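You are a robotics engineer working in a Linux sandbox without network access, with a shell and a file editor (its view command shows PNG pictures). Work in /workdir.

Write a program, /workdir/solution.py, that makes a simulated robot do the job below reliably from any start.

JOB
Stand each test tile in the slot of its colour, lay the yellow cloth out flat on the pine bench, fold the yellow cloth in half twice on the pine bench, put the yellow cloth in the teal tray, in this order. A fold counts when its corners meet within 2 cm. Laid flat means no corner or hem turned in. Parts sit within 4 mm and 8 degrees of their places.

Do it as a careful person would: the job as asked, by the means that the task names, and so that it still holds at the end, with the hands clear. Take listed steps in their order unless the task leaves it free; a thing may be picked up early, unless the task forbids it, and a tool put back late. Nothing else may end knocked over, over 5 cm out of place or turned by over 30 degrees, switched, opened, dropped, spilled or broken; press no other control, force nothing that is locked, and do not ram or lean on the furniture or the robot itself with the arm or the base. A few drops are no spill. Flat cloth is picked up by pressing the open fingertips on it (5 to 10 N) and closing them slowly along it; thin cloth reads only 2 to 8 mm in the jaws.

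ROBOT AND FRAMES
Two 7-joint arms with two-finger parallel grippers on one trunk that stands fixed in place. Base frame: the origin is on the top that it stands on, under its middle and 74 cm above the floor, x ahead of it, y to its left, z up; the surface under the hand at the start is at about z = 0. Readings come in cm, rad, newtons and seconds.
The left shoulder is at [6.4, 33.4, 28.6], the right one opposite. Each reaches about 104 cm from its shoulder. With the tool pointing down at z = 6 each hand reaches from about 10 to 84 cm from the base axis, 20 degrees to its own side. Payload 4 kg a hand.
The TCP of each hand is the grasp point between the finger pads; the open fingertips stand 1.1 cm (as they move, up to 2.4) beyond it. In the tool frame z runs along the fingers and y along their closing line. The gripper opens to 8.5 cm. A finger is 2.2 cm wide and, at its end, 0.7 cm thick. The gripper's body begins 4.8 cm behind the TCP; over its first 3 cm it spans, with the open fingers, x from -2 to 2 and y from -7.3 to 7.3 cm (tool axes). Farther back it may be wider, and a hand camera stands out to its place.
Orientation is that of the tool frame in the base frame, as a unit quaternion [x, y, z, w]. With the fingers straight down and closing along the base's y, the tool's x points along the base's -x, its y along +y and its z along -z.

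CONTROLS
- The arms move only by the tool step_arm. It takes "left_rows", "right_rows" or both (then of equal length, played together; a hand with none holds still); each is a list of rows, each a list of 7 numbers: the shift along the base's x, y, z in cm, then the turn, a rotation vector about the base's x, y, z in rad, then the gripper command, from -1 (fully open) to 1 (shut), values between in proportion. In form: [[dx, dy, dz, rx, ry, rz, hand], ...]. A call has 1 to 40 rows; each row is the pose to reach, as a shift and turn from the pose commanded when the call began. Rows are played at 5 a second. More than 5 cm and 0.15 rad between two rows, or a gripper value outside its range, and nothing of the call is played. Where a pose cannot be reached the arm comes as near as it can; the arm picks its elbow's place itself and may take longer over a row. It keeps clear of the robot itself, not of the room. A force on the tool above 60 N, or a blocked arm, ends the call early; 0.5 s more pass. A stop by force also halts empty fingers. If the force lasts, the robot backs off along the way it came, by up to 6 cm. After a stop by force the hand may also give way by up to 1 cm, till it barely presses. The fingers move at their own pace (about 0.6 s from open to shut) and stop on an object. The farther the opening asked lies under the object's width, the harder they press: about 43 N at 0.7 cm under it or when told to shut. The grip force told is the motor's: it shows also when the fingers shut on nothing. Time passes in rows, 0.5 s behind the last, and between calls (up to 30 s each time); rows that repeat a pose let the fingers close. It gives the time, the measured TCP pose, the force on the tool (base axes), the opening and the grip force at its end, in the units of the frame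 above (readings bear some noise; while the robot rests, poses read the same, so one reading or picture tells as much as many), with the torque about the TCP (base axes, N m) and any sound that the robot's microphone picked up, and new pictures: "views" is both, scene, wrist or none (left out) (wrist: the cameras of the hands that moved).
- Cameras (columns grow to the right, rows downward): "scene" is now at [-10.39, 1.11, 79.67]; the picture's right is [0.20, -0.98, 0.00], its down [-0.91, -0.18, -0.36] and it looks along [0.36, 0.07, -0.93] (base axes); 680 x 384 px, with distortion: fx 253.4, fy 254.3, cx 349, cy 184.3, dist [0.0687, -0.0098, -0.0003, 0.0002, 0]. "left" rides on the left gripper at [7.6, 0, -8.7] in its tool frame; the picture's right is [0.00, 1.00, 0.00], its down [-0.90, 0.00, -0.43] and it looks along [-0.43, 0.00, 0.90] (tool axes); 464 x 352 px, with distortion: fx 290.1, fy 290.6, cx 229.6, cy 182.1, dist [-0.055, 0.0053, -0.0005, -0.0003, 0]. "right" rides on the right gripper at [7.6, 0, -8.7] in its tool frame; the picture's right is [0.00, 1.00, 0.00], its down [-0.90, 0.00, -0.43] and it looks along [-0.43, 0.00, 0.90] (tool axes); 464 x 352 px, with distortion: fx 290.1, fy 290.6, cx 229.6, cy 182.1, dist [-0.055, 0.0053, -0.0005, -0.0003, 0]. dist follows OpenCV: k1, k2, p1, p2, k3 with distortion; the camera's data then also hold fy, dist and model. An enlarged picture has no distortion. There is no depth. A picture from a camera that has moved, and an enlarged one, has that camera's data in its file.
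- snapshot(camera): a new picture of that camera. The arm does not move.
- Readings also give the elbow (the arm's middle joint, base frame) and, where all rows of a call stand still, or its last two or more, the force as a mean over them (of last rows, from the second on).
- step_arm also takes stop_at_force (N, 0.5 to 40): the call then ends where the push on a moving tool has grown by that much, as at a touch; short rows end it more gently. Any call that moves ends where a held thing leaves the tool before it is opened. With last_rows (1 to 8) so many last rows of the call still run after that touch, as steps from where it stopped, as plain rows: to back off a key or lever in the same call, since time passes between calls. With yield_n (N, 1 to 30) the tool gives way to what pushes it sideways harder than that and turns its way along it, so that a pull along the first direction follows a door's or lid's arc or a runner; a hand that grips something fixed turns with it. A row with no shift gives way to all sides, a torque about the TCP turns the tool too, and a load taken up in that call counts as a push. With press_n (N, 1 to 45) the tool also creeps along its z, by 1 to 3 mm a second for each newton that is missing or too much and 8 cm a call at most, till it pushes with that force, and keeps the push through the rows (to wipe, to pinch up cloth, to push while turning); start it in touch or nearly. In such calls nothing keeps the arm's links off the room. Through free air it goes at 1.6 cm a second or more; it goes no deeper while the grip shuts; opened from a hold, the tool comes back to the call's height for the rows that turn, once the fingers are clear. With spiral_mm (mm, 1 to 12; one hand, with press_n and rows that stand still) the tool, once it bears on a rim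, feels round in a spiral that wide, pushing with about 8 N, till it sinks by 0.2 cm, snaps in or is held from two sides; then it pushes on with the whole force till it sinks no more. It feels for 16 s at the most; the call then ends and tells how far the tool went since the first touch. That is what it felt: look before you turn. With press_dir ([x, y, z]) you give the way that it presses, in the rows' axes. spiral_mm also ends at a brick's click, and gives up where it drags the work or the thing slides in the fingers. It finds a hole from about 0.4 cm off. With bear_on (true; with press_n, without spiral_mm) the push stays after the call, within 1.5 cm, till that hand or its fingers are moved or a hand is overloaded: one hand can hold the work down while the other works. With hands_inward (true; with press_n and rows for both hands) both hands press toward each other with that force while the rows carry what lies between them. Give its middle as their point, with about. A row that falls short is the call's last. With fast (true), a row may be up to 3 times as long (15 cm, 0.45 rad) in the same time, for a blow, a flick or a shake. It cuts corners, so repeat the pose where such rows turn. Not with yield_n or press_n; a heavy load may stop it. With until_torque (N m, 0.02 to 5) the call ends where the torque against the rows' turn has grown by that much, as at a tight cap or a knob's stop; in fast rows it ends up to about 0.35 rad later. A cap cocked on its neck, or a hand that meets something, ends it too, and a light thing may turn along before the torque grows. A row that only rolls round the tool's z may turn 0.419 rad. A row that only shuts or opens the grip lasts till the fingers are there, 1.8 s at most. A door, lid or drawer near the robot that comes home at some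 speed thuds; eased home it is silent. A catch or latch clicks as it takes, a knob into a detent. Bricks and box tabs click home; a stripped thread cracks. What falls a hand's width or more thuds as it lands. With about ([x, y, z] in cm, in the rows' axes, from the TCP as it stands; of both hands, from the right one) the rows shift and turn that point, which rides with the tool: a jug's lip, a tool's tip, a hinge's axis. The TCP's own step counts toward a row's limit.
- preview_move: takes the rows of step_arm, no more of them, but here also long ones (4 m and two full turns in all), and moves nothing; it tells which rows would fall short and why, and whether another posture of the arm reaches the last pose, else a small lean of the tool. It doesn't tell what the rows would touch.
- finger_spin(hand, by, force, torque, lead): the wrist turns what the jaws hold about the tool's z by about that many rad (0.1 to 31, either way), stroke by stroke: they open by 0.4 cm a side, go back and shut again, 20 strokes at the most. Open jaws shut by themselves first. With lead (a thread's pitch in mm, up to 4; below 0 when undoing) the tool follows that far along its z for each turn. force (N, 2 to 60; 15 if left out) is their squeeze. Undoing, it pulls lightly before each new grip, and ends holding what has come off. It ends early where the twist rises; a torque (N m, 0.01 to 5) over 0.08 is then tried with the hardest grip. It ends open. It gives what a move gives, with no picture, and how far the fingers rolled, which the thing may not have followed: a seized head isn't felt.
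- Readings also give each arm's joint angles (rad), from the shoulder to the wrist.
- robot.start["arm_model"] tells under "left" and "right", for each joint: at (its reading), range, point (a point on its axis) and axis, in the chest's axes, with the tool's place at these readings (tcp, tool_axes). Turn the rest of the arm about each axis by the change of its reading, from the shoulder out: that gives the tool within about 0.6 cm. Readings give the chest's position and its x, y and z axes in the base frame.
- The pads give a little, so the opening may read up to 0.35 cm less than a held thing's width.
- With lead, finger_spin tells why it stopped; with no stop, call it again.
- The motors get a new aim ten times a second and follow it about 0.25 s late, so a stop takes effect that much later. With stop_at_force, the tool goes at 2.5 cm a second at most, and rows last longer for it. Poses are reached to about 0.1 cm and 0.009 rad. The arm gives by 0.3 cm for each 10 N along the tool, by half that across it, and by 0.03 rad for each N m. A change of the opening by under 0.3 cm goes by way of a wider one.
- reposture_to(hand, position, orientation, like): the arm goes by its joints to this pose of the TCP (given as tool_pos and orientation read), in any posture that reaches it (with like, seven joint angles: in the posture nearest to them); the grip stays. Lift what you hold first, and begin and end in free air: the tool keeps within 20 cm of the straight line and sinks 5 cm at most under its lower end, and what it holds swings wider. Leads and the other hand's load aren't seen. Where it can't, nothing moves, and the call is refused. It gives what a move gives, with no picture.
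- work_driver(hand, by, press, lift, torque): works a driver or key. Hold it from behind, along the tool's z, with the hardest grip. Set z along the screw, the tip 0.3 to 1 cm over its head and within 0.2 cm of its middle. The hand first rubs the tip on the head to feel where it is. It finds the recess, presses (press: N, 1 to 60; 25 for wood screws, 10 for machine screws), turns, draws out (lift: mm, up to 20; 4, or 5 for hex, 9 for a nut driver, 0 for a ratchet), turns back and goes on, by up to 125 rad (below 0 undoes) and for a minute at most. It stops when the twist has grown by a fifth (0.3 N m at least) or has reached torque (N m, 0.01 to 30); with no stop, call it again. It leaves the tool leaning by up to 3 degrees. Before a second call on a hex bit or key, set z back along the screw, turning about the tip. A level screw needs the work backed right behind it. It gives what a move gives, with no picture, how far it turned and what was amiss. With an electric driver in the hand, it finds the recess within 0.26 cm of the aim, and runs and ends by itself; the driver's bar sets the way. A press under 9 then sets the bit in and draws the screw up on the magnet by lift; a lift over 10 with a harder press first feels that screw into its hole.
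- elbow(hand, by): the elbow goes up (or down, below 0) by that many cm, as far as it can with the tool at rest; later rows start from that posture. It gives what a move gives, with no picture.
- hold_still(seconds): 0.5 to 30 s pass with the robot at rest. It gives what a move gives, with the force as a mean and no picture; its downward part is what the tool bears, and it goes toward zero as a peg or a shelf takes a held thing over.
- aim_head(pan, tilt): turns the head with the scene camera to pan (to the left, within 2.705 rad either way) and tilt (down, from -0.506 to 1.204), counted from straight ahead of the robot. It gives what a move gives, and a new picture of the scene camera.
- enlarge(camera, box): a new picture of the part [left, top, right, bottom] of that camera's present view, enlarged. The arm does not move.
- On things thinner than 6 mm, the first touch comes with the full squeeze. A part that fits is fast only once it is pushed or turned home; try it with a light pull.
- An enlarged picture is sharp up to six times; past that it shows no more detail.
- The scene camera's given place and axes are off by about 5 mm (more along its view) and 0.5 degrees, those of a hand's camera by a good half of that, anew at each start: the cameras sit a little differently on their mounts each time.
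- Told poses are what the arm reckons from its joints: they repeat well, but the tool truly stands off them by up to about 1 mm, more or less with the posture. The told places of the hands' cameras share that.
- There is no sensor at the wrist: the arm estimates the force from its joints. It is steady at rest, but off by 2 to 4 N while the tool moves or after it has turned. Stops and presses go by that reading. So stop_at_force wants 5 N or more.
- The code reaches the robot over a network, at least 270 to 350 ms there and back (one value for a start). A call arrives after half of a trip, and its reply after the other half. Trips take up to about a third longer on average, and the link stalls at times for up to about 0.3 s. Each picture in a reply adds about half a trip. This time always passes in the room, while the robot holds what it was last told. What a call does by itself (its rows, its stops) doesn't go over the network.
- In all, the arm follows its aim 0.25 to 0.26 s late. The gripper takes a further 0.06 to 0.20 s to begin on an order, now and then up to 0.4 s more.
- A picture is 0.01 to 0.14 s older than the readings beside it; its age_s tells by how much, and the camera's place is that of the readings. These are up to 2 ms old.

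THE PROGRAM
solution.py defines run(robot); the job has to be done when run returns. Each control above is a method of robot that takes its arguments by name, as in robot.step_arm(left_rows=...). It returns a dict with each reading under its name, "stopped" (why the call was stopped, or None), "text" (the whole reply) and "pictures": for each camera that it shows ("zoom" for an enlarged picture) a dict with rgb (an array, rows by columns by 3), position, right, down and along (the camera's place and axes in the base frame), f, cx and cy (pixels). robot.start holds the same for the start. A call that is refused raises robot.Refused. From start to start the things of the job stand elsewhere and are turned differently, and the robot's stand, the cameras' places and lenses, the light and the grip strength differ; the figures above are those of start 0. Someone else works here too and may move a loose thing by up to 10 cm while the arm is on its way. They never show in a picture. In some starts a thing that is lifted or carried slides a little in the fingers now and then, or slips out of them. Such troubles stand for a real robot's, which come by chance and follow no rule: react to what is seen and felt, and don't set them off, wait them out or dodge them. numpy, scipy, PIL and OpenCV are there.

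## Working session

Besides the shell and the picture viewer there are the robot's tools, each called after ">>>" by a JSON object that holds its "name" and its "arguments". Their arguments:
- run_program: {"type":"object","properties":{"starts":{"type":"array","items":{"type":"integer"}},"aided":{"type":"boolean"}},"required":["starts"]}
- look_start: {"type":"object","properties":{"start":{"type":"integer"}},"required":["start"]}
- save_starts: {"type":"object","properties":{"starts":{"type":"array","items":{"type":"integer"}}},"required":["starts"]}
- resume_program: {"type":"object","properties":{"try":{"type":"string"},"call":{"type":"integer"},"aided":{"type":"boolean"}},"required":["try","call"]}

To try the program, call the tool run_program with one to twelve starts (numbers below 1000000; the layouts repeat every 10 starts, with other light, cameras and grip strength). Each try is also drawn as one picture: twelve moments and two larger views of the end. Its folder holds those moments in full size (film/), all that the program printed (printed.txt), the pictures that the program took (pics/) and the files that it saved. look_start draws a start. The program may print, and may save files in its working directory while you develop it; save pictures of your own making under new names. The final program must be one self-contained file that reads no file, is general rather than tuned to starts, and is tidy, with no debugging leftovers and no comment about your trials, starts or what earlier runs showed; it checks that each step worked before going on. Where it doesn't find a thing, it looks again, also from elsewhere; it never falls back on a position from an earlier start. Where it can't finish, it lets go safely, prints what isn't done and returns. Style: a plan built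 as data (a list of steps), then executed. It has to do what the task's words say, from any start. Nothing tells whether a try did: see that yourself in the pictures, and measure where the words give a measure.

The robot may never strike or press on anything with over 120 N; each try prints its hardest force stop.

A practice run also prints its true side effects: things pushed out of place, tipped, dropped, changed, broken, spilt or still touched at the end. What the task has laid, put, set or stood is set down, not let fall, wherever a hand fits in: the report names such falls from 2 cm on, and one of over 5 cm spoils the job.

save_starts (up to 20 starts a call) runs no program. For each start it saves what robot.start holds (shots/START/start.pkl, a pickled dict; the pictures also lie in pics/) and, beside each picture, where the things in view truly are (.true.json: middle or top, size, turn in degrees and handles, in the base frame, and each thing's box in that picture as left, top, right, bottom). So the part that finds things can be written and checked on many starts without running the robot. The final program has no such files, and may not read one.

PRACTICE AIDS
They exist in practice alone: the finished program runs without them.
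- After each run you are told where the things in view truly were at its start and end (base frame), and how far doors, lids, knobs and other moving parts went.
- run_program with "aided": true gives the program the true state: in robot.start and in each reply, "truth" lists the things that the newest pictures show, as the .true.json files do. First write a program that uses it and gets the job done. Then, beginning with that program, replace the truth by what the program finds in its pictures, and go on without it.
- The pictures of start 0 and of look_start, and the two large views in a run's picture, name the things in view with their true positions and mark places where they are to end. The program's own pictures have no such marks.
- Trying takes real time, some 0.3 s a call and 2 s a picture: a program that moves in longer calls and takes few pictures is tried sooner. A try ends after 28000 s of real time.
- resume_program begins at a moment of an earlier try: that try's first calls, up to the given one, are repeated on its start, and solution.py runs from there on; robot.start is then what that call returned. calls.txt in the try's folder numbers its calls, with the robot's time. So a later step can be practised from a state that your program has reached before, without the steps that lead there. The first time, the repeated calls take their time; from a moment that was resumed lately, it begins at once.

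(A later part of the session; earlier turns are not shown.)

```bash
cd /workdir; cat src/10_motion.py src/20_vision.py
```

```text
"""Stand the test tiles in their slots, then spread, fold and stow the yellow cloth.

Lengths are in cm and angles in rad, in the base frame. A pose is the vector
[x, y, z, yaw, lean x, lean y, opening]: the place of the shut fingertips, the turn of the hand
about the vertical (0 with its camera toward -x), the way the wrist leans from above the
fingertips, and the opening of the fingers.
"""
import itertools

import cv2
import numpy as np
from scipy.ndimage import gaussian_filter1d, map_coordinates
from scipy.optimize import least_squares
from scipy.spatial.distance import cdist
from scipy.spatial.transform import Rotation

PI = np.pi
HANDS = ('left', 'right')
OTHER = {'left': 'right', 'right': 'left'}
OUTWARD = {'left': np.array([0, 1.0]), 'right': np.array([0, -1.0])}
SHOULDER = {'left': np.array([6.4, 33.4, 28.6]), 'right': np.array([6.4, -33.4, 28.6])}
UPPER_ARM, FOREARM, WRIST_TO_TIP, TCP_TO_TIP, OPEN = 42.1, 31.4, 33.4, 2.4, 8.5
DOWN = Rotation.from_quat([0, 1, 0, 0])
TRAVEL_Z, GIVE_PER_NEWTON = 17.0, 0.03
# Balls that fill a hand: x, y, z from the fingertips in the tool's axes, and the radius.
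HAND_BALLS = np.array([[0, 0, -2, 2], [0, 5, -8, 2.5], [0, -5, -8, 2.5], [7.6, 0, -11, 3],
                       [0, 0, -12, 4], [0, 0, -19, 5], [0, 0, -26, 5.2], [0, 0, -33, 5.5]])


class Trouble(Exception):
    """A step cannot be finished."""


class Askew(Trouble):
    """The cloth has lost its shape and has to be spread again."""


# ---------------------------------------------------------------- geometry

def length(v):
    return float(np.linalg.norm(v))


def unit(v):
    return np.asarray(v, float) / (length(v) + 1e-12)


def heading(v):
    return float(np.arctan2(v[1], v[0]))


def toward(angle):
    return np.array([np.cos(angle), np.sin(angle)])


def across(v):
    return np.array([-v[1], v[0]])


def wrap(angle, period=2 * PI):
    return (angle + period / 2) % period - period / 2


def pose(xy, z, yaw=PI, lean=(0, 0), gap=0.0):
    return np.array([xy[0], xy[1], z, yaw, lean[0], lean[1], gap], float)


def altered(p, xy=None, z=None, yaw=None, lean=None, gap=None):
    p = p.copy()
    for where, value in ((slice(0, 2), xy), (2, z), (3, yaw), (slice(4, 6), lean), (6, gap)):
        if value is not None:
            p[where] = value
    return p


def rotation(p):
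    return Rotation.from_rotvec([-p[5], p[4], 0]) * Rotation.from_rotvec([0, 0, p[3]]) * DOWN


def tcp(p):
    return p[:3] - rotation(p).apply([0, 0, TCP_TO_TIP])


def tip_shortfall(gap):
    """How far open fingertips end short of shut ones."""
    return float(np.interp(gap, [0, 2, 3.5, 5, 6.5, 8.5], [0, 0, 0.1, 0.3, 0.6, 1.3]))


def easy_yaw(hand, xy):
    """The yaw at which the last joint is in the middle of its range."""
    return heading(np.asarray(xy)[:2] - SHOULDER[hand][:2]) + PI


def reach_strain(hand, p):
    """Zero where the wrist is well in reach and the elbow does not swing out behind the robot."""
    wrist = p[:3] - rotation(p).apply([0, 0, WRIST_TO_TIP]) - SHOULDER[hand]
    d = length(wrist)
    bend = np.arccos(np.clip((UPPER_ARM ** 2 + d * d - FOREARM ** 2) / (2 * UPPER_ARM * d), -1, 1))
    return max(0, 27 - d) + max(0, d - 70) + 30 * max(0, np.arcsin(wrist[2] / d) + bend - 1.8)


def strain(hand, p):
    return reach_strain(hand, p) + 30 * max(0, abs(p[3] - easy_yaw(hand, p)) - 2.7)


def eased(hand, p, axis=None, most=0.7):
    """The pose with the least extra lean along the axis that brings it into easy reach."""
    if axis is None:
        axis = unit(p[:2] - SHOULDER[hand][:2])
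    leans = sorted(np.arange(-most, most + 0.01, 0.05), key=abs)
    best = p
    for lean in leans:
        if reach_strain(hand, best) == 0:
            break
        best = min(best, altered(p, lean=p[4:6] + axis * lean), key=lambda q: reach_strain(hand, q))
    return best


def upright_posture(hand, p):
    """Rough joint angles for a pose, with the elbow above the line from shoulder to wrist."""
    wrist, mirror = p[:3] - rotation(p).apply([0, 0, WRIST_TO_TIP]) - SHOULDER[hand], -OUTWARD[hand][1]
    return [mirror * heading(wrist), 0.3, 0, 1.6, 0, 1.3, mirror * (p[3] - easy_yaw(hand, p))]


def arm_points(hand, p):
    """Points along the upper arm and forearm, with the elbow up, and along the hand."""
    shoulder, along = SHOULDER[hand], rotation(p).apply([0, 0, 1])
    wrist = p[:3] - WRIST_TO_TIP * along
    d, line = length(wrist - shoulder), unit(wrist - shoulder)
    on = np.clip((UPPER_ARM ** 2 + d * d - FOREARM ** 2) / (2 * d), 0, UPPER_ARM)
    elbow = shoulder + on * line + np.sqrt(UPPER_ARM ** 2 - on ** 2) * unit([0, 0, 1] - line * line[2])
    return (np.vstack([np.linspace(shoulder, elbow, 10), np.linspace(elbow, wrist, 10)]),
            np.linspace(wrist, p[:3] - 10 * along, 8))


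def clearance(left, right):
    """The room between the two hands."""
    balls = [p[:3] + rotation(p).apply(HAND_BALLS[:, :3]) for p in (left, right)]
    return (cdist(*balls) - HAND_BALLS[:, 3, None] - HAND_BALLS[None, :, 3]).min()


def crowding(left, right):
    """Zero where the two hands, and the arms behind them, keep well clear of each other."""
    (arm, hand), (other_arm, other_hand) = arm_points('left', left), arm_points('right', right)
    arms = min(cdist(arm, np.vstack([other_arm, other_hand])).min(), cdist(hand, other_arm).min())
    return 2 * max(0, 0.8 - clearance(left, right)) + max(0, 17.5 - arms)


def look_pose(xy, height, yaw=PI, tilt=0.3):
    """The pose whose camera, at this height, has the spot in the part clear of the fingers."""
    p = pose((0, 0), 0, yaw, toward(yaw) * tilt, OPEN)
    camera, ray = rotation(p).apply([[7.6, 0, -8.7 - TCP_TO_TIP], [-0.26, 0, 0.97]])
    p[:3] = np.array([xy[0], xy[1], 0]) + ray / ray[2] * height - camera
    return p


# ---------------------------------------------------------------- motion

class Rig:
    """The robot, moved by poses."""

    def __init__(self, robot):
        self.robot, self.state, self.aim = robot, dict(robot.start), {}
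        self.camera_error = np.zeros(6)
        for hand, sign in (('left', -1), ('right', 1)):
            yaw = easy_yaw(hand, self.state[hand + '_tool_pos'])
            yaw += sign * self.state[hand + '_joint angles'][6]
            self.aim[hand] = pose((0, 0), 0, yaw, gap=self.gap(hand) if self.gap(hand) > 1 else 0)
            self.aim[hand] = self.measured(hand)

    def gap(self, hand):
        return self.state[hand + '_finger_gap']

    def measured(self, hand):
        turn = Rotation.from_quat(self.state[hand + '_orientation'])
        up, aim = turn.apply([0, 0, -1]), self.aim[hand]
        lean = unit(up[:2]) * np.arccos(np.clip(up[2], -1, 1))
        yaw = (Rotation.from_rotvec([lean[1], -lean[0], 0]) * turn * DOWN.inv()).as_rotvec()[2]
        tip = np.array(self.state[hand + '_tool_pos']) - TCP_TO_TIP * up
        return pose(tip, tip[2], aim[3] + wrap(yaw - aim[3]), lean, aim[6])

    def call(self, control, **arguments):
        reply = getattr(self.robot, control)(**arguments)
        self.state.update({'pictures': {}, **reply})
        return reply

    def rows(self, hand, track):
        back, origin = rotation(self.aim[hand]).inv(), tcp(self.aim[hand])
        return [np.r_[tcp(p) - origin, (rotation(p) * back).as_rotvec(),
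                      np.clip(1 - 2 * p[6] / OPEN, -1, 1)].tolist() for p in track]

    def play(self, tracks, **options):
        """Play one call of poses for each hand; tell whether it ran to its end."""
        rows = {hand + '_rows': self.rows(hand, track) for hand, track in tracks.items()}
        reply = self.call('step_arm', **rows, **options)
        complete = not reply['stopped']
        for hand, track in tracks.items():
            self.aim[hand] = track[-1]
            self.aim[hand] = self.measured(hand)
            miss = self.aim[hand] - track[-1]
            if 'press_n' in options:
                self.aim[hand][2] -= GIVE_PER_NEWTON * options['press_n']
            elif length(miss[:3]) > 1 or length(miss[3:6]) > 0.1:
                complete = False
        return complete

    def press(self, tracks, force, **options):
        """Play the poses while the fingertips bear down, allowing for what the hands read in free air."""
        idle = max(self.state[hand + '_wrist_force'][2] for hand in tracks)
        return self.play(tracks, press_n=force + float(np.clip(idle, -2, 7)), **options)

    def tracks(self, ways, step, turn=0.135):
        ways = {hand: [self.aim[hand], *np.atleast_2d(way)] for hand, way in ways.items()}
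        tracks = {hand: [] for hand in ways}
        for i in range(max(map(len, ways.values())) - 1):
            legs = {hand: (way[min(i, len(way) - 1)], way[min(i + 1, len(way) - 1)])
                    for hand, way in ways.items()}
            count = int(np.ceil(max(max(length(b[:3] - a[:3]) / step, length(b[3:6] - a[3:6]) / turn, 1)
                                    for a, b in legs.values())))
            for hand, (a, b) in legs.items():
                tracks[hand] += [a + (b - a) * (j + 1) / count for j in range(count)]
        return tracks

    def move(self, ways, step=4.4, hold=0, views='none', despite_loss=False, **options):
        """Take the hands together through their poses; tell whether they arrived."""
        tracks = {hand: track + track[-1:] * hold for hand, track in self.tracks(ways, step).items()}
        count = total = len(next(iter(tracks.values())))
        while count > 40 or any(length(p[3:6] - self.aim[hand][3:6]) > 2.9
                                for hand, track in tracks.items() for p in track[:count]):
            count -= 1
        complete = self.play({hand: track[:count] for hand, track in tracks.items()},
                             views=views if count == total else 'none', **options)
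        if despite_loss and 'left the tool' in (self.state['stopped'] or ''):
            count = min(total - 1, 1 + min(range(count), key=lambda i: sum(
                length(track[i][:3] - self.aim[hand][:3]) for hand, track in tracks.items())))
        elif count == total or not complete:
            return complete
        return self.move({hand: track[count:] for hand, track in tracks.items()}, 4.5, 0, views, despite_loss, **options)

    def reaches(self, ways):
        """Whether the arms could follow these poses without falling short or meeting."""
        rows = {hand + '_rows': self.rows(hand, track[:40]) for hand, track in self.tracks(ways, 25, 0.9).items()}
        try:
            return 'short' not in self.call('preview_move', **rows)['text']
        except self.robot.Refused:
            return False

    def travel(self, goals, **options):
        """Go up, over the things on the bench and down to the goals."""
        ways, parting = {}, 4.0 * (crowding(*(altered(self.aim[hand], z=TRAVEL_Z) for hand in HANDS)) > 0)
        for hand, goal in goals.items():
            now = self.aim[hand]
            if length(goal[:2] - now[:2]) < 4 and abs(goal[3] - now[3]) < 0.5:
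                ways[hand] = [now, now, goal]
            else:
                ways[hand] = [altered(now, xy=now[:2] + parting * OUTWARD[hand], z=max(now[2], TRAVEL_Z)),
                              eased(hand, altered(goal, z=TRAVEL_Z)) if goal[2] < TRAVEL_Z else goal, goal]
        if len(ways) > 1:
            staggered = [{hand: [up, over if hand == first else up, over, goal] for hand, (up, over, goal) in ways.items()}
                         for first in HANDS]
            ways = min([ways, *staggered], key=self.closeness)
        return self.move(ways, **options)

    def closeness(self, ways):
        """How crowded the hands get on these ways."""
        tracks = self.tracks(ways, 5, 0.4)
        return round(max(map(crowding, tracks['left'], tracks['right'])), 1)

    def unwind(self, hand, p):
        """Go to a pose in free air by the joints, if the upper arm leans back or has swung aside."""
        joints, like = self.state[hand + '_joint angles'], upright_posture(hand, p)
        if joints[1] < 0.15 or abs(joints[0] - like[0]) > 0.6:
            try:
                self.call('reposture_to', hand=hand, position=tcp(p).tolist(),
                          orientation=rotation(p).as_quat().tolist(), like=like)
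            except self.robot.Refused:
                return
            self.aim[hand] = altered(p, gap=self.aim[hand][6])
            self.aim[hand] = self.measured(hand)

    def part(self):
        """Take the hands away from each other, one after the other."""
        for hand in HANDS:
            now = self.aim[hand]
            away = altered(now, xy=now[:2] + 8 * OUTWARD[hand], z=max(now[2], TRAVEL_Z - 4))
            self.move({hand: eased(hand, away)})

    def picture(self, camera):
        """The picture that came with the last call, or else a new one."""
        if camera not in (self.state.get('pictures') or {}):
            self.call('snapshot', camera=camera)
        picture = dict(self.state['pictures'][camera])
        picture['position'] = np.array(picture['position'], float)
        if camera in HANDS:
            picture['gap'] = self.gap(camera)
        return corrected(picture, self.camera_error) if camera == 'right' else picture

    def look(self, spot, height, yaws=None, also=None):
        """A picture of the spot from the right hand, while the left hand goes to also."""
        now = self.aim['right'][3]
        views = [look_pose(spot, height, yaw, tilt) for yaw in yaws or np.arange(2, 7) * PI / 4
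                 for tilt in np.arange(0.3, -0.35, -0.1)]
        view = min(views, key=lambda p: strain('right', p) + 0.3 * abs(p[3] - now)
                   - 3 * p[4:6] @ toward(p[3]))
        goals = {'right': eased('right', view)}
        if also is not None:
            goals['left'] = also
        if any(length(goal - self.aim[hand]) > 0.4 for hand, goal in goals.items()):
            if not self.travel(goals, hold=2, views='wrist'):
                self.part()
                self.travel(goals, hold=2, views='wrist')
        return self.picture('right')


# ---------------------------------------------------------------- vision

def axes_of(picture):
    return np.array([picture['right'], picture['down'], picture['along']], float)


def distortion(picture, x, y):
    k1, k2, p1, p2, k3 = picture.get('dist', [0] * 5)
    r2 = x * x + y * y
    radial = r2 * (k1 + r2 * (k2 + r2 * k3))
    return (x * radial + 2 * p1 * x * y + p2 * (r2 + 2 * x * x),
            y * radial + p1 * (r2 + 2 * y * y) + 2 * p2 * x * y)


def project(picture, points):
    local = (np.asarray(points, float) - picture['position']) @ axes_of(picture).T
    x, y = (np.clip(local[..., i] / np.maximum(local[..., 2], 0.1), -2, 2) for i in (0, 1))
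    dx, dy = distortion(picture, x, y)
    return np.stack([picture['cx'] + picture['f'] * (x + dx),
                     picture['cy'] + picture.get('fy', picture['f']) * (y + dy)], -1)


def on_plane(picture, pixels, z):
    """Where the rays through these pixels meet the height z."""
    pixels = np.asarray(pixels, float)
    x = u = (pixels[..., 0] - picture['cx']) / picture['f']
    y = v = (pixels[..., 1] - picture['cy']) / picture.get('fy', picture['f'])
    for _ in range(6):
        dx, dy = distortion(picture, x, y)
        x, y = u - dx, v - dy
    rays = np.stack([x, y, np.ones_like(x)], -1) @ axes_of(picture)
    origin = np.asarray(picture['position'], float)
    return origin[:2] + rays[..., :2] * ((z - origin[2]) / np.minimum(rays[..., 2:], -0.05))


def corrected(picture, error):
    """The picture with its camera shifted and turned by error, given in the camera's own axes."""
    axes = axes_of(picture)
    right, down, along = Rotation.from_rotvec(error[3:]).as_matrix() @ axes
    return dict(picture, position=picture['position'] + error[:3] @ axes, right=right, down=down, along=along)


def tints(picture):
    """Per pixel: redness, yellowness and lightness as logarithms, relative to the bench's wood."""
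    level = np.log(cv2.GaussianBlur(picture['rgb'].astype(np.float32), (0, 0), 0.7) + 4)
    tint = np.dstack([level[..., 0] - level[..., 1], level[..., 1] - level[..., 2], level[..., 1]])
    woody = (tint[..., 0] > 0.22) & (tint[..., 0] < 0.7) & (np.abs(tint[..., 1] - 1.45 * tint[..., 0]) < 0.3)
    return tint - (np.median(tint[woody], 0) if woody.mean() > 0.03 else np.float32([0.35, 0.5, 4.5]))


def is_yellow(red, yellow, light):
    """Full yellow, or the inner part of a patch that a sheen makes paler."""
    strength = np.where((yellow > -0.03) & (red > -0.36), yellow - 1.45 * red, 0)
    return ((strength > 0.33) & (yellow > 0.08)) | (cv2.erode(strength, disc(2)) > 0.2)


COLOURS = {
    'yellow': is_yellow,
    'teal': lambda red, yellow, light: (red < -0.5) & (yellow > -0.57) & (yellow < -0.28),
    'blue': lambda red, yellow, light: (red < -0.38) & (yellow < -0.55),
    'green': lambda red, yellow, light: (red < -0.48) & (yellow > -0.25),
    'red': lambda red, yellow, light: (red > 0.15) & (yellow - red < -0.55),
    'cream': lambda red, yellow, light: (red < -0.19) & (red > -0.42) & (yellow > -0.47) & (yellow < -0.05)
    & (light > 0.3) & (light > cv2.dilate(cv2.blur(light, (3, 3)), disc(5)) - 0.2),
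}


def coloured(picture, colour):
    if 'tints' not in picture:
        picture['tints'] = tints(picture)
    return COLOURS[colour](*np.moveaxis(picture['tints'], 2, 0))


def unobstructed(picture):
    """The part of a hand's picture that neither its frame nor the fingers cut."""
    rows, columns = np.indices(picture['rgb'].shape[:2])
    clear = (rows > 1) & (rows < rows.max() - 1) & (columns > 1) & (columns < columns.max() - 1)
    if 'gap' in picture:
        clear &= (rows < picture['cy'] + 30) | (np.abs(columns - picture['cx']) < 11.5 * picture['gap'] - 10)
    return clear


def disc(radius):
    return cv2.getStructuringElement(cv2.MORPH_ELLIPSE, (2 * radius + 1, 2 * radius + 1))


def evenly_spaced(loop):
    """A closed chain of cells, smoothed and with its points one cell apart."""
    loop = gaussian_filter1d(loop.astype(float), 1.2, axis=0, mode='wrap')
    loop = np.vstack([loop, loop[:1]])
    run = np.r_[0, np.cumsum(np.linalg.norm(np.diff(loop, axis=0), axis=1))]
    return np.stack([np.interp(np.arange(0, run[-1] + 0.01), run, loop[:, i]) for i in (0, 1)], -1)


class Patch:
    """The largest patch of one colour, seen from above on a level plane."""
    CELL, HALF = 0.2, 45

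    def __init__(self, picture, colour, centre, z):
        self.picture, self.colour, self.z, self.origin = picture, colour, z, np.asarray(centre, float) - self.HALF
        steps = np.arange(0, 2 * self.HALF, self.CELL)
        x, y = np.meshgrid(self.origin[0] + steps, self.origin[1] + steps)
        pixels = project(picture, np.dstack([x, y, np.full_like(x, z)])).astype(np.float32)
        self.seen, self.raw = (cv2.remap(mask.astype(np.float32), pixels, None, cv2.INTER_LINEAR) > 0.5
                               for mask in (unobstructed(picture), coloured(picture, colour)))
        mask = cv2.morphologyEx(np.uint8(self.raw & self.seen), cv2.MORPH_CLOSE, disc(2))
        contours = cv2.findContours(mask, cv2.RETR_EXTERNAL, cv2.CHAIN_APPROX_NONE)[0]
        self.mask, self.area = np.zeros_like(mask), 0.0
        if contours:
            contour = max(contours, key=cv2.contourArea)
            cv2.drawContours(self.mask, [contour], 0, 1, -1)
            self.area = self.mask.sum() * self.CELL ** 2
            self.outline = self.origin + evenly_spaced(contour[::-1, 0]) * self.CELL  # anticlockwise
            self.middle = self.origin + np.argwhere(self.mask).mean(0)[::-1] * self.CELL
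            self.whole = bool(self.seen[cv2.dilate(self.mask, disc(2)) > 0].all())
            self.depths = cv2.distanceTransform(self.mask, cv2.DIST_L2, 5) * self.CELL

    def cells(self, points):
        index = np.round((np.asarray(points) - self.origin) / self.CELL).astype(int)
        index = np.clip(index, 0, len(self.mask) - 1)
        return index[..., 1], index[..., 0]

    def depth(self, points):
        """How far inside the patch the points lie."""
        return self.depths[self.cells(points)]

    def unevenness(self, points):
        """How much the lightness varies among the points; ridges and flaps show in it."""
        pixels = project(self.picture, np.c_[points, np.full(len(points), self.z)])
        return float(map_coordinates(self.picture['tints'][..., 2], pixels.T[::-1], order=1, mode='nearest').std())

    def deepest(self):
        return self.origin + np.array(np.unravel_index(self.depths.argmax(), self.depths.shape))[::-1] * self.CELL

    def rectangle(self):
        """Middle, the axis nearest to x, and the sizes along and across it."""
        middle, sizes, degrees = cv2.minAreaRect(self.outline.astype(np.float32))
        angle = wrap(np.radians(degrees), PI / 2)
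        swapped = abs(wrap(np.radians(degrees) - angle, PI)) > 0.1
        return np.array(middle), toward(angle), np.array(sizes[::-1] if swapped else sizes)

    def unmoved(self, picture, slack):
        """Whether a new picture shows the outline within slack of where it was, allowing for raised edges."""
        low, high = (Patch(picture, self.colour, self.origin + self.HALF, self.z + rise) for rise in (0, 1.2))
        rim, near = disc(int(slack / self.CELL)), cv2.dilate(self.mask, disc(int(8 / self.CELL))) > 0
        shown = cv2.dilate(low.mask | high.mask | low.raw, disc(3)) > 0
        gone = (cv2.erode(self.mask & self.raw, rim) > 0) & low.seen & high.seen & ~shown
        come = (cv2.dilate(self.mask, rim) == 0) & near & (low.mask & high.mask > 0)
        return (gone.sum() + come.sum()) * self.CELL ** 2 < 5


def blobs(picture, colour, least):
    """The pixels of each patch of a colour that has at least so many, largest first."""
    mask = cv2.morphologyEx(np.uint8(coloured(picture, colour)), cv2.MORPH_OPEN, disc(1))
    count, labels, stats, _ = cv2.connectedComponentsWithStats(mask)
    order = sorted(range(1, count), key=lambda i: -stats[i, cv2.CC_STAT_AREA])
    return [np.argwhere(labels == i)[:, ::-1] for i in order if stats[i, cv2.CC_STAT_AREA] >= least]


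def glimpse(picture, colour, z):
    """Roughly where the largest patch of a colour within the arms' reach lies, or None."""
    spots = [on_plane(picture, pixels.mean(0), z) for pixels in blobs(picture, colour, 25)]
    return next((spot for spot in spots if 8 < spot[0] < 65 and abs(spot[1]) < 110), None)
```

```bash
cd /workdir; cat src/30_shape.py src/50_job.py src/65_fold.py src/70_plan.py
```

```text
# ---------------------------------------------------------------- the cloth's outline

SIDE = 27.6


def stretch(cloth, index, start, end):
    """The outline from start to end, in cm along it from its point of this index."""
    steps = np.arange(start / cloth.CELL, end / cloth.CELL, np.sign(end - start)).astype(int)
    return cloth.outline[(index + steps) % len(cloth.outline)]


def line_through(points):
    """Middle, direction and roughness of a run of points."""
    middle = points.mean(0)
    way = np.linalg.svd(points - middle, full_matrices=False)[2][0]
    return middle, way * np.sign(way @ (points[-1] - points[0])), float(np.std((points - middle) @ across(way)))


class Landmark:
    """A point of the outline, the lines that leave it, and how like a true corner it looks."""

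    def __init__(self, cloth, index):
        self.index, self.at = index % len(cloth.outline), cloth.outline[index % len(cloth.outline)]
        a, self.forward, rough_a = line_through(stretch(cloth, index, 0.8, 5))
        b, self.backward, rough_b = line_through(stretch(cloth, index, -0.8, -5))
        angle = (heading(self.backward) - heading(self.forward)) % (2 * PI)
        if 0.8 < angle < 2.2:
            meeting = a + self.forward * np.linalg.solve(np.c_[self.forward, -self.backward], b - a)[0]
            self.at = meeting if length(meeting - self.at) < 0.9 else self.at
        inside = [self.at + u * self.forward + v * self.backward
                  for u, v in itertools.product(np.arange(0.7, 5, 0.5), repeat=2) if u + v < 6.5]
        square = np.exp(-((angle - PI / 2) / 0.33) ** 2 - (max(rough_a, rough_b) / 0.25) ** 2)
        smooth = np.exp(-(cloth.unevenness(inside) / 0.07) ** 2)
        self.trueness = max(square * (0.55 + 0.45 * smooth), np.interp(angle, [1.1, 2.0], [0.4, 0]))


def corners_of(cloth):
    outline, reach = cloth.outline, int(2 / cloth.CELL)
    ahead, behind = np.roll(outline, -reach, 0) - outline, outline - np.roll(outline, reach, 0)
    turn = wrap(np.arctan2(ahead[:, 1], ahead[:, 0]) - np.arctan2(behind[:, 1], behind[:, 0]))
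    sharpest = np.max([np.roll(turn, shift) for shift in range(-reach, reach + 1)], 0)
    return [Landmark(cloth, index) for index in np.flatnonzero((turn == sharpest) & (turn > 0.5))]


def flank_end(cloth, corner, sign):
    """Where the outline stops running straight on from a corner."""
    flank = stretch(cloth, corner.index, 0, sign * SIDE)
    count = 10
    while count < len(flank) and np.abs((flank[:count] - flank[0]) @ across(unit(flank[count] - flank[0]))).max() < 0.7:
        count += 2
    return Landmark(cloth, corner.index + sign * (count - 10))


def straightness(cloth, start, end):
    """Near one where the outline runs straight from start to end, else near zero."""
    run = (end.index - start.index) % len(cloth.outline) * cloth.CELL
    inward = (stretch(cloth, start.index, 0, run) - start.at) @ across(unit(end.at - start.at))
    return np.exp(-(inward.min() / 2) ** 2 - (inward.max() / 3) ** 2)


def pairs_of(cloth, doubtful):
    """Pairs of places to hold, best first, as (merit, straightness, one, other); a whole hem is best."""
    corners = corners_of(cloth)
    pairs = list(itertools.combinations(corners, 2))
    pairs += [(corner, flank_end(cloth, corner, sign)) for corner in corners for sign in (1, -1)]
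    rated = []
    for a, b in pairs:
        span, trueness = length(b.at - a.at), np.sort([a.trueness, b.trueness])
        if span > 14:
            straight = max(straightness(cloth, a, b), straightness(cloth, b, a))
            hem = straight * np.interp(span, [14, 22, 26, SIDE + 0.8, SIDE + 2], [0.3, 0.55, 1, 1, 0])
            merit = trueness @ [0.6, 1] + hem * (0.3 + trueness[1]) + 0.5 * min(span, 24) / 24
            merit -= 0.25 * sum(length(end.at - spot) < 6 for spot in doubtful for end in (a, b))
            rated.append((merit, straight, a, b))
    return sorted(rated, key=lambda pair: -pair[0])


class Quadrangle:
    """The outline as four straight edges: where they meet, and how far the cloth falls short of that."""

    def __init__(self, cloth):
        outline, angle = cloth.outline, heading(cloth.rectangle()[1])
        ends = np.array([(outline @ toward(angle + PI / 4 + k * PI / 2)).argmax() for k in range(4)])
        runs = np.maximum((np.roll(ends, -1) - ends) % len(outline), 10) * cloth.CELL
        edges = [line_through(stretch(cloth, end, 0.12 * run, 0.88 * run)) for end, run in zip(ends, runs)]
        self.tips, self.ways = outline[ends], [edge[1] for edge in edges]
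        self.corners = np.array([a + u * np.linalg.lstsq(np.c_[u, -v], b - a, rcond=None)[0][0]
                                 for (a, u, _), (b, v, _) in zip(edges[-1:] + edges[:-1], edges)])
        self.sides = np.linalg.norm(self.tips - np.roll(self.tips, 1, 0), axis=1)
        self.diagonals = np.linalg.norm(self.tips[:2] - self.tips[2:], axis=1)
        self.bluntness = cdist(self.corners, outline).min(1).max()
        self.waviness = max(edge[2] for edge in edges)

    def edge(self, way):
        """The middle of the edge that faces this way, and the way inward from it."""
        ends = (self.corners + self.tips) / 2
        k = ((ends + np.roll(ends, 1, 0)) @ way).argmax()
        return (ends[k] + ends[k - 1]) / 2, across(unit(self.tips[k] - self.tips[k - 1]))


def tuck_of(cloth, doubtful):
    """Where the outline falls farthest short of the square that fits it best, and the way outward; or None."""
    shape, found = Quadrangle(cloth), []
    for k, edge in itertools.product(range(4), range(2)):
        along = shape.ways[k] if edge else -across(shape.ways[k - 1])
        local = (cloth.outline - shape.corners[k]) @ np.c_[along, across(along)]
        inside = np.minimum(local, SIDE - local)
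        lack = gaussian_filter1d(inside.min(1), 3, mode='wrap')
        index = (lack - 0.04 * inside.max(1)).argmax()
        middle, way, _ = line_through(stretch(cloth, index, -1.8, 1.8))
        fit = (np.exp(-(lack / 0.3) ** 2).sum() - (lack < -0.9).sum()) * cloth.CELL
        if lack[index] > 0.9:
            found.append((fit - 25 * sum(length(middle - spot) < 12 for spot in doubtful), middle, -across(way)))
    fit, *tuck = max(found, key=lambda tuck: tuck[0], default=(0,))
    return tuck if fit > SIDE else None


def lies_flat(cloth, slack=0.0):
    shape = Quadrangle(cloth)
    return (cloth.area > 0.95 * SIDE ** 2 and shape.bluntness < 0.95 + slack and shape.waviness < 0.33
            and shape.sides.min() > 25.6 - slack and shape.diagonals.mean() > 37.2 - slack)


# ---------------------------------------------------------------- the bench

WORK_X, SURVEY_HEIGHT, HOVER_Z = 41.0, 54, 8.0
TRAY_HALF, TRAY_RIM_Z, LANE, FINGER_ROOM = 9.5, 2.5, 40, 4.0
THINGS = {'cloth': ('yellow', 0.2, 60), 'tray': ('teal', TRAY_RIM_Z, 120)}


class Job:
    """The robot and what it has learnt about the bench."""

    def __init__(self, robot):
        self.rig = Rig(robot)
        scene = self.rig.picture('scene')
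        self.last_seen = {thing: glimpse(scene, colour, z) for thing, (colour, z, _) in THINGS.items()}
        self.tile_hints = [spot for colour in ('red', 'green') if (spot := glimpse(scene, colour, REST_Z)) is not None]
        self.rest = self.tiles_at = self.place = self.tray_home = None

    def aside(self, hand, y):
        """A pose in which the hand leaves the bench round y to the other one."""
        side = OUTWARD[hand][1]
        p = pose([WORK_X + 2, side * max(side * y + 32, 12)], 22, self.rig.aim[hand][3], gap=4)
        easy = easy_yaw(hand, p)
        return eased(hand, altered(p, yaw=np.clip(p[3], easy - 1.6, easy + 1.6)))

    def find(self, thing, yaws=None):
        """Look at a thing from above, and along the bench if it is not where it was last seen."""
        colour, z, least = THINGS[thing]
        spots = [self.last_seen[thing]] * (self.last_seen[thing] is not None)
        spots += [np.array([WORK_X - 5, y]) for y in (-25, 5, -55)]
        for spot in spots:
            for height in (SURVEY_HEIGHT, SURVEY_HEIGHT, SURVEY_HEIGHT + 6):
                spot = np.array([np.clip(spot[0], 34, 46), spot[1]])
                picture = self.rig.look(spot, height, yaws, self.aside('left', spot[1]))
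                patch = Patch(picture, colour, spot, z)
                if patch.area < least:
                    break
                spot = self.last_seen[thing] = patch.middle
                if patch.whole:
                    return patch
        raise Trouble(f'the {thing} is not to be seen')

    def hover(self, grips, patch, slack):
        """Bring the hands over their grips; tell whether the thing still lies as it was seen."""
        goals = {hand: altered(grip, z=HOVER_Z + patch.z) for hand, grip in grips.items()}
        for hand in set(HANDS) - set(grips):
            goals[hand] = self.aside(hand, grips[OTHER[hand]][1])
        self.rig.unwind('right', eased('right', altered(goals['right'], z=TRAVEL_Z + 5)))
        return (self.rig.travel(goals, hold=1, views='wrist')
                and all(patch.unmoved(self.rig.picture(hand), slack) for hand in grips))

    def hindrance(self, p):
        """Zero where a low hand keeps off the things to the left of the free lane and off the tray's rim."""
        if self.place is None:
            return 0.0
        balls, radii = p[:3] + rotation(p).apply(HAND_BALLS[:, :3]), HAND_BALLS[:, 3]
        overhang = (balls[:, 1] + radii - self.place[1] - LANE / 2)[balls[:, 2] - radii < 12].max(initial=0)
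        fingers = p[:2] + np.outer([1, -1], across(toward(p[3])) * (p[6] / 2 + 0.5))
        off_rim = np.abs(np.abs(fingers - self.last_seen['tray']).max(1) - TRAY_HALF).min()
        return 0.3 * overhang + 15 * max(0, 2.2 - off_rim) * (p[2] < TRAY_RIM_Z)

    def let_go(self, hands, gap=4.0):
        aims = {hand: altered(self.rig.aim[hand], gap=max(gap, self.rig.aim[hand][6])) for hand in hands}
        self.rig.move({hand: [p, p, p, altered(p, z=max(p[2], HOVER_Z + 2))] for hand, p in aims.items()},
                      despite_loss=True)


def slide_tray(job, tray, goal):
    """Take the tray by its rim and slide it until its middle is at the goal."""
    rig = job.rig
    for side in (1, 1, -1, -1):
        middle, axis, _ = tray.rectangle()
        if length(goal - middle) < 1:
            return
        grip = pose(middle + side * across(axis) * (TRAY_HALF - 0.2), 1.0, heading(axis) + PI, gap=3.4)
        if job.hover({'right': grip}, tray, 2.0) and rig.move({'right': grip}, step=2.5):
            rig.move({'right': altered(grip, gap=0)}, hold=2)
            if rig.gap('right') > 0.1:
                end = pose(goal + [0, side * (TRAY_HALF - 0.2)], grip[2])
                arrived = rig.move({'right': end}, step=2.2)
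                job.last_seen['tray'] = goal + rig.aim['right'][:2] - end[:2]
                if arrived and rig.gap('right') > 0.1:
                    return job.let_go(['right'], 2.5)
        job.let_go(['right'], 2.5)
        tray = job.find('tray')
    raise Trouble('the tray does not slide')


def make_room(job):
    """Slide the tray to the right until the cloth has room beside it."""
    tray = job.find('tray', [PI])
    home = tray.rectangle()[0]
    others = Patch(tray.picture, 'blue', tray.origin + tray.HALF, 1.0)
    taken = cv2.morphologyEx(np.uint8(others.raw & others.seen), cv2.MORPH_OPEN, disc(4))
    taken[cv2.dilate(tray.mask, disc(12)) > 0] = 0
    taken = others.origin + np.argwhere(taken)[:, ::-1] * others.CELL
    taken = taken[np.abs(taken[:, 0] - WORK_X) < SIDE / 2]
    if job.rest is not None:
        taken = np.vstack([taken, job.rest.footprint(2.5)])
    high = taken[taken[:, 1] > home[1], 1].min(initial=home[1] + LANE - TRAY_HALF)
    low = taken[taken[:, 1] < home[1], 1].max(initial=-np.inf)
    parked = min(home[1], max(high - LANE - TRAY_HALF, low + TRAY_HALF + 1.5))
    job.place, job.tray_home = np.array([WORK_X, (high + parked + TRAY_HALF) / 2]), home
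    slide_tray(job, tray, np.array([home[0], parked]))


def return_tray(job):
    """Slide the tray back to its place, in line with the folded cloth and a finger's room beyond it."""
    packet = job.find('cloth')
    goal = np.array([packet.outline[:, 0].max() + FINGER_ROOM + 1 + TRAY_HALF, packet.middle[1]])
    slide_tray(job, job.find('tray'), np.clip(goal, job.tray_home - [1, 2.5], job.tray_home + [3.3, 2.5]))


# ---------------------------------------------------------------- folding and stowing

FOLD1_WAY, AHEAD = toward(np.radians(50)), np.array([1.0, 0])
PACKET_X, RUNWAY, LAY_LEAN = 27.0, 19.0, 0.6
SCOOP_GAP, SCOOP_DEPTH, SCOOP_Z = 3.0, 2.4, 0.4
FOLD2_GAP, FOLD2_INSET, FOLD_FORCE = 5.0, 2.3, 9
WHOLE, STRIP, PACKET = np.array([SIDE, SIDE]), np.array([SIDE / 2, SIDE]), np.array([SIDE / 2, SIDE / 2])


def release(rig, way):
    """Open the fingers a little and move on, so that the upper one strokes the held ridge down."""
    path = ((0, 0.1, 0.6, 0), (0.1, 0.3, 1.6, 0), (0.2, 0.35, 1.6, 0), (0.5, 0.35, 1.6, 0), (1.3, 0.25, 1.6, 0.1),
            (2.2, 0.1, 1.6, 0.2), (3.2, 0.1, 1.6, 0.3), (4, 0.3, 1.6, 0.3), (4.5, 5, 1.6, 0.3))
    rig.move({hand: [altered(p, xy=p[:2] + way * on, z=p[2] + up, lean=p[4:6] - way * back, gap=gap)
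                     for on, up, gap, back in path] for hand, p in rig.aim.items()}, despite_loss=True)


def lay_by_crease(rig, end, way, drop):
    """Lift a held crease until the cloth hangs by drop, then drag it down along way to the poses end.

    The hems meet the bench at a shallow slope, so that both of them trail. The wrists lean ahead,
    so that both halves leave the fingers straight and come out equally long."""
    def station(back, z):
        lean = LAY_LEAN * unit(way + AHEAD * np.interp(end['right'][0] - way[0] * back, [15, 33], [1, 0]))
        return {hand: altered(p, xy=p[:2] - way * back, z=z, lean=p[4:6] + lean) for hand, p in end.items()}

    held = {hand: rig.aim[hand] for hand in HANDS}
    lifting = [{hand: altered(p, z=drop * 0.7) for hand, p in held.items()}, *swing(held, station(RUNWAY, 0), [drop + 3.5] * 4)]
    laying = [station(RUNWAY - on, z) for on, z in ((0, drop + 0.6), (2.5, drop - 0.2), (7.5, drop - 1.3), (10, drop - 3.5),
                                                    (RUNWAY - 1.5, end['right'][2] + 0.8), (RUNWAY, end['right'][2]))]
    arrived = carry(rig, lifting, step=2.5) and carry(rig, laying, step=1.3) and holds(rig, HANDS)
    release(rig, way)
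    return arrived


def turned(grips, turn, middle, z):
    """The shut grips, turned together about their middle and put with it at a new place."""
    centre, matrix = np.mean([p[:2] for p in grips.values()], 0), np.c_[toward(turn), across(toward(turn))]
    return {hand: altered(p, middle + matrix @ (p[:2] - centre), z, p[3] + turn, matrix @ p[4:6], 0)
            for hand, p in grips.items()}


def first_crease(job, cloth):
    """Grips at the middles of the side hems; the strip is laid aslant, where both arms reach across it."""
    shape, side = Quadrangle(cloth), across(cloth.rectangle()[1])
    ends = {'left': shape.edge(side)[0], 'right': shape.edge(-side)[0]}
    side = unit(ends['left'] - ends['right'])
    grips = {hand: eased(hand, pose(ends[hand] - sign * side * 1.9, 0, heading(side), gap=4.5), side, 0.3)
             for sign, hand in zip((1, -1), HANDS)}
    return grips, -across(side), FOLD1_WAY, job.place + [0, 3]


def second_crease(job, cloth):
    """Grips across the strip; the hand at its open side stands upright to gather both layers."""
    hem, side = Quadrangle(cloth).edge(-FOLD1_WAY)
    grips = {'left': pose(hem + side * (cloth.rectangle()[2].min() - 1.9), 0, heading(side) + PI, side * 0.35, FOLD2_GAP),
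             'right': pose(hem + side * FOLD2_INSET, 0, heading(side), gap=FOLD2_GAP)}
    return grips, -across(side), AHEAD, np.array([max(PACKET_X, job.tray_home[0] - 20), job.tray_home[1] + 1])


def has_shape(cloth, sizes):
    spare = np.sort(cloth.rectangle()[2]) - sizes
    return spare.max() < 1.3 and spare.min() > -2.2 and Quadrangle(cloth).bluntness < 2


def expect(cloth, sizes):
    if not has_shape(cloth, sizes):
        raise Askew('the cloth does not lie square')
    return cloth


def fold(job, crease, before, after, least):
    """Fold the cloth in half by lifting its middle line and laying it down again.

    With all layers in its jaws, the right hand is open by more than least."""
    for attempt in range(6):
        cloth = expect(job.find('cloth'), before)
        grips, axis, way, place = crease(job, cloth)
        if take(job, cloth, grips, 1.0 + 0.2 * attempt, force=FOLD_FORCE, steps=10, least=least):
            ridge = grips['right'][6] / 2
            end = turned(grips, wrap(heading(way) - heading(axis)), place + way * (SIDE / 4 - ridge), 0.7 + least)
            job.last_seen['cloth'] = place
            if not lay_by_crease(job.rig, end, way, SIDE / 2 - ridge):
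                raise Askew('the cloth slipped while it was folded')
            return expect(job.find('cloth'), after)
    raise Askew('the fingers do not get hold of the cloth')


def draw_into_tray(rig, goal, way, turn):
    """Raise the held edge, draw the cloth in over the near rim and set it down at the far one."""
    held = {hand: rig.aim[hand] for hand in HANDS}
    end = turned(held, turn, goal + way * (SIDE / 4 - SCOOP_DEPTH), 1.6)
    stations = [{hand: altered(held[hand] + share * (end[hand] - held[hand]), z=z) for hand in HANDS}
                for share, z in ((0.03, 3.5), (0.12, 6), (0.5, 7), (0.8, 5), (1, 2.6), (1, 1.6))]
    arrived = carry(rig, stations, step=1.3) and holds(rig, HANDS)
    opened = {hand: altered(rig.aim[hand], gap=2.4) for hand in HANDS}
    rig.move({hand: [p, p, p, altered(p, xy=p[:2] + 0.5 * way, z=3), altered(p, xy=p[:2] + 2 * way, z=HOVER_Z)]
              for hand, p in opened.items()})
    return arrived


def stow(job):
    """Take the folded cloth by its last crease and draw it into the tray."""
    for attempt in range(4):
        goal, way, _ = job.find('tray').rectangle()
        cloth = expect(job.find('cloth'), PACKET)
        if ((goal - cloth.outline) @ way).min() < TRAY_HALF + FINGER_ROOM - 0.7:
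            raise Askew('there is no room for a finger between the cloth and the tray')
        middle, axis, sizes = cloth.rectangle()
        side, crease, half = across(axis), middle + axis * (sizes[0] / 2 - SCOOP_DEPTH + SCOOP_GAP / 2), sizes[1] / 2
        grips = {'left': pose(crease + side * (half - 2), SCOOP_Z + 0.25, heading(side) + PI, side * 0.3 + axis * 0.2, SCOOP_GAP),
                 'right': pose(crease - side * (half - 2), SCOOP_Z, heading(side), axis * 0.2 - side * 0.05, SCOOP_GAP)}
        if not job.hover(grips, cloth, 1.8 + 0.4 * attempt):
            continue
        if not scoop(job.rig, grips, axis):
            job.let_go(HANDS)
            continue
        job.last_seen['cloth'] = goal
        if not draw_into_tray(job.rig, goal, way, heading(way) - heading(axis)):
            raise Askew('the cloth slipped on its way to the tray')
        cloth = expect(job.find('cloth'), PACKET)
        goal, way, _ = Patch(cloth.picture, 'teal', goal, TRAY_RIM_Z).rectangle()
        if np.abs((cloth.outline - goal) @ np.c_[way, across(way)]).max() > TRAY_HALF:
            raise Askew('the cloth does not lie within the tray')
        return
    raise Askew('the fingers do not get hold of the folded cloth')


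# ---------------------------------------------------------------- the plan

MAKE_ROOM, SPREAD = 'free the cloth from the tray', 'lay the cloth out flat'
# Each step: what it does, its action and arguments, and the step to go back to if the cloth ends askew.
PLAN = [
    ('find the rest', find_rest, (), None),
    *((f'stand the {colour} tile in its slot', place_tile, (colour,), None) for colour in TILE_COLOURS),
    (MAKE_ROOM, clear_tray, (), None),
    ('slide the tray aside', make_room, (), None),
    (SPREAD, spread_cloth, (), None),
    ('fold the cloth in half', fold, (first_crease, WHOLE, STRIP, 0.1), SPREAD),
    ('fold the cloth in half again', fold, (second_crease, STRIP, PACKET, 0.255), SPREAD),
    ('slide the tray back', return_tray, (), None),
    ('put the cloth in the tray', stow, (), MAKE_ROOM),
]
MOST_SETBACKS = 5


def withdraw(job):
    """Open the hands and take them up and apart."""
    job.let_go(HANDS)
    job.rig.part()


def run(robot):
    job, names, index, setbacks = Job(robot), [step[0] for step in PLAN], 0, 0
    while index < len(PLAN):
        name, action, arguments, back_to = PLAN[index]
        try:
            action(job, *arguments)
            index += 1
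        except (Trouble, robot.Refused) as trouble:
            print(f'Could not {name}: {trouble}.')
            setbacks += 1
            if not isinstance(trouble, Askew) or setbacks > MOST_SETBACKS:
                break
            index = names.index(back_to)
    withdraw(job)
    print('Not done: ' + '; '.join(names[index:]) + '.' if index < len(PLAN) else 'The job is done.')
```

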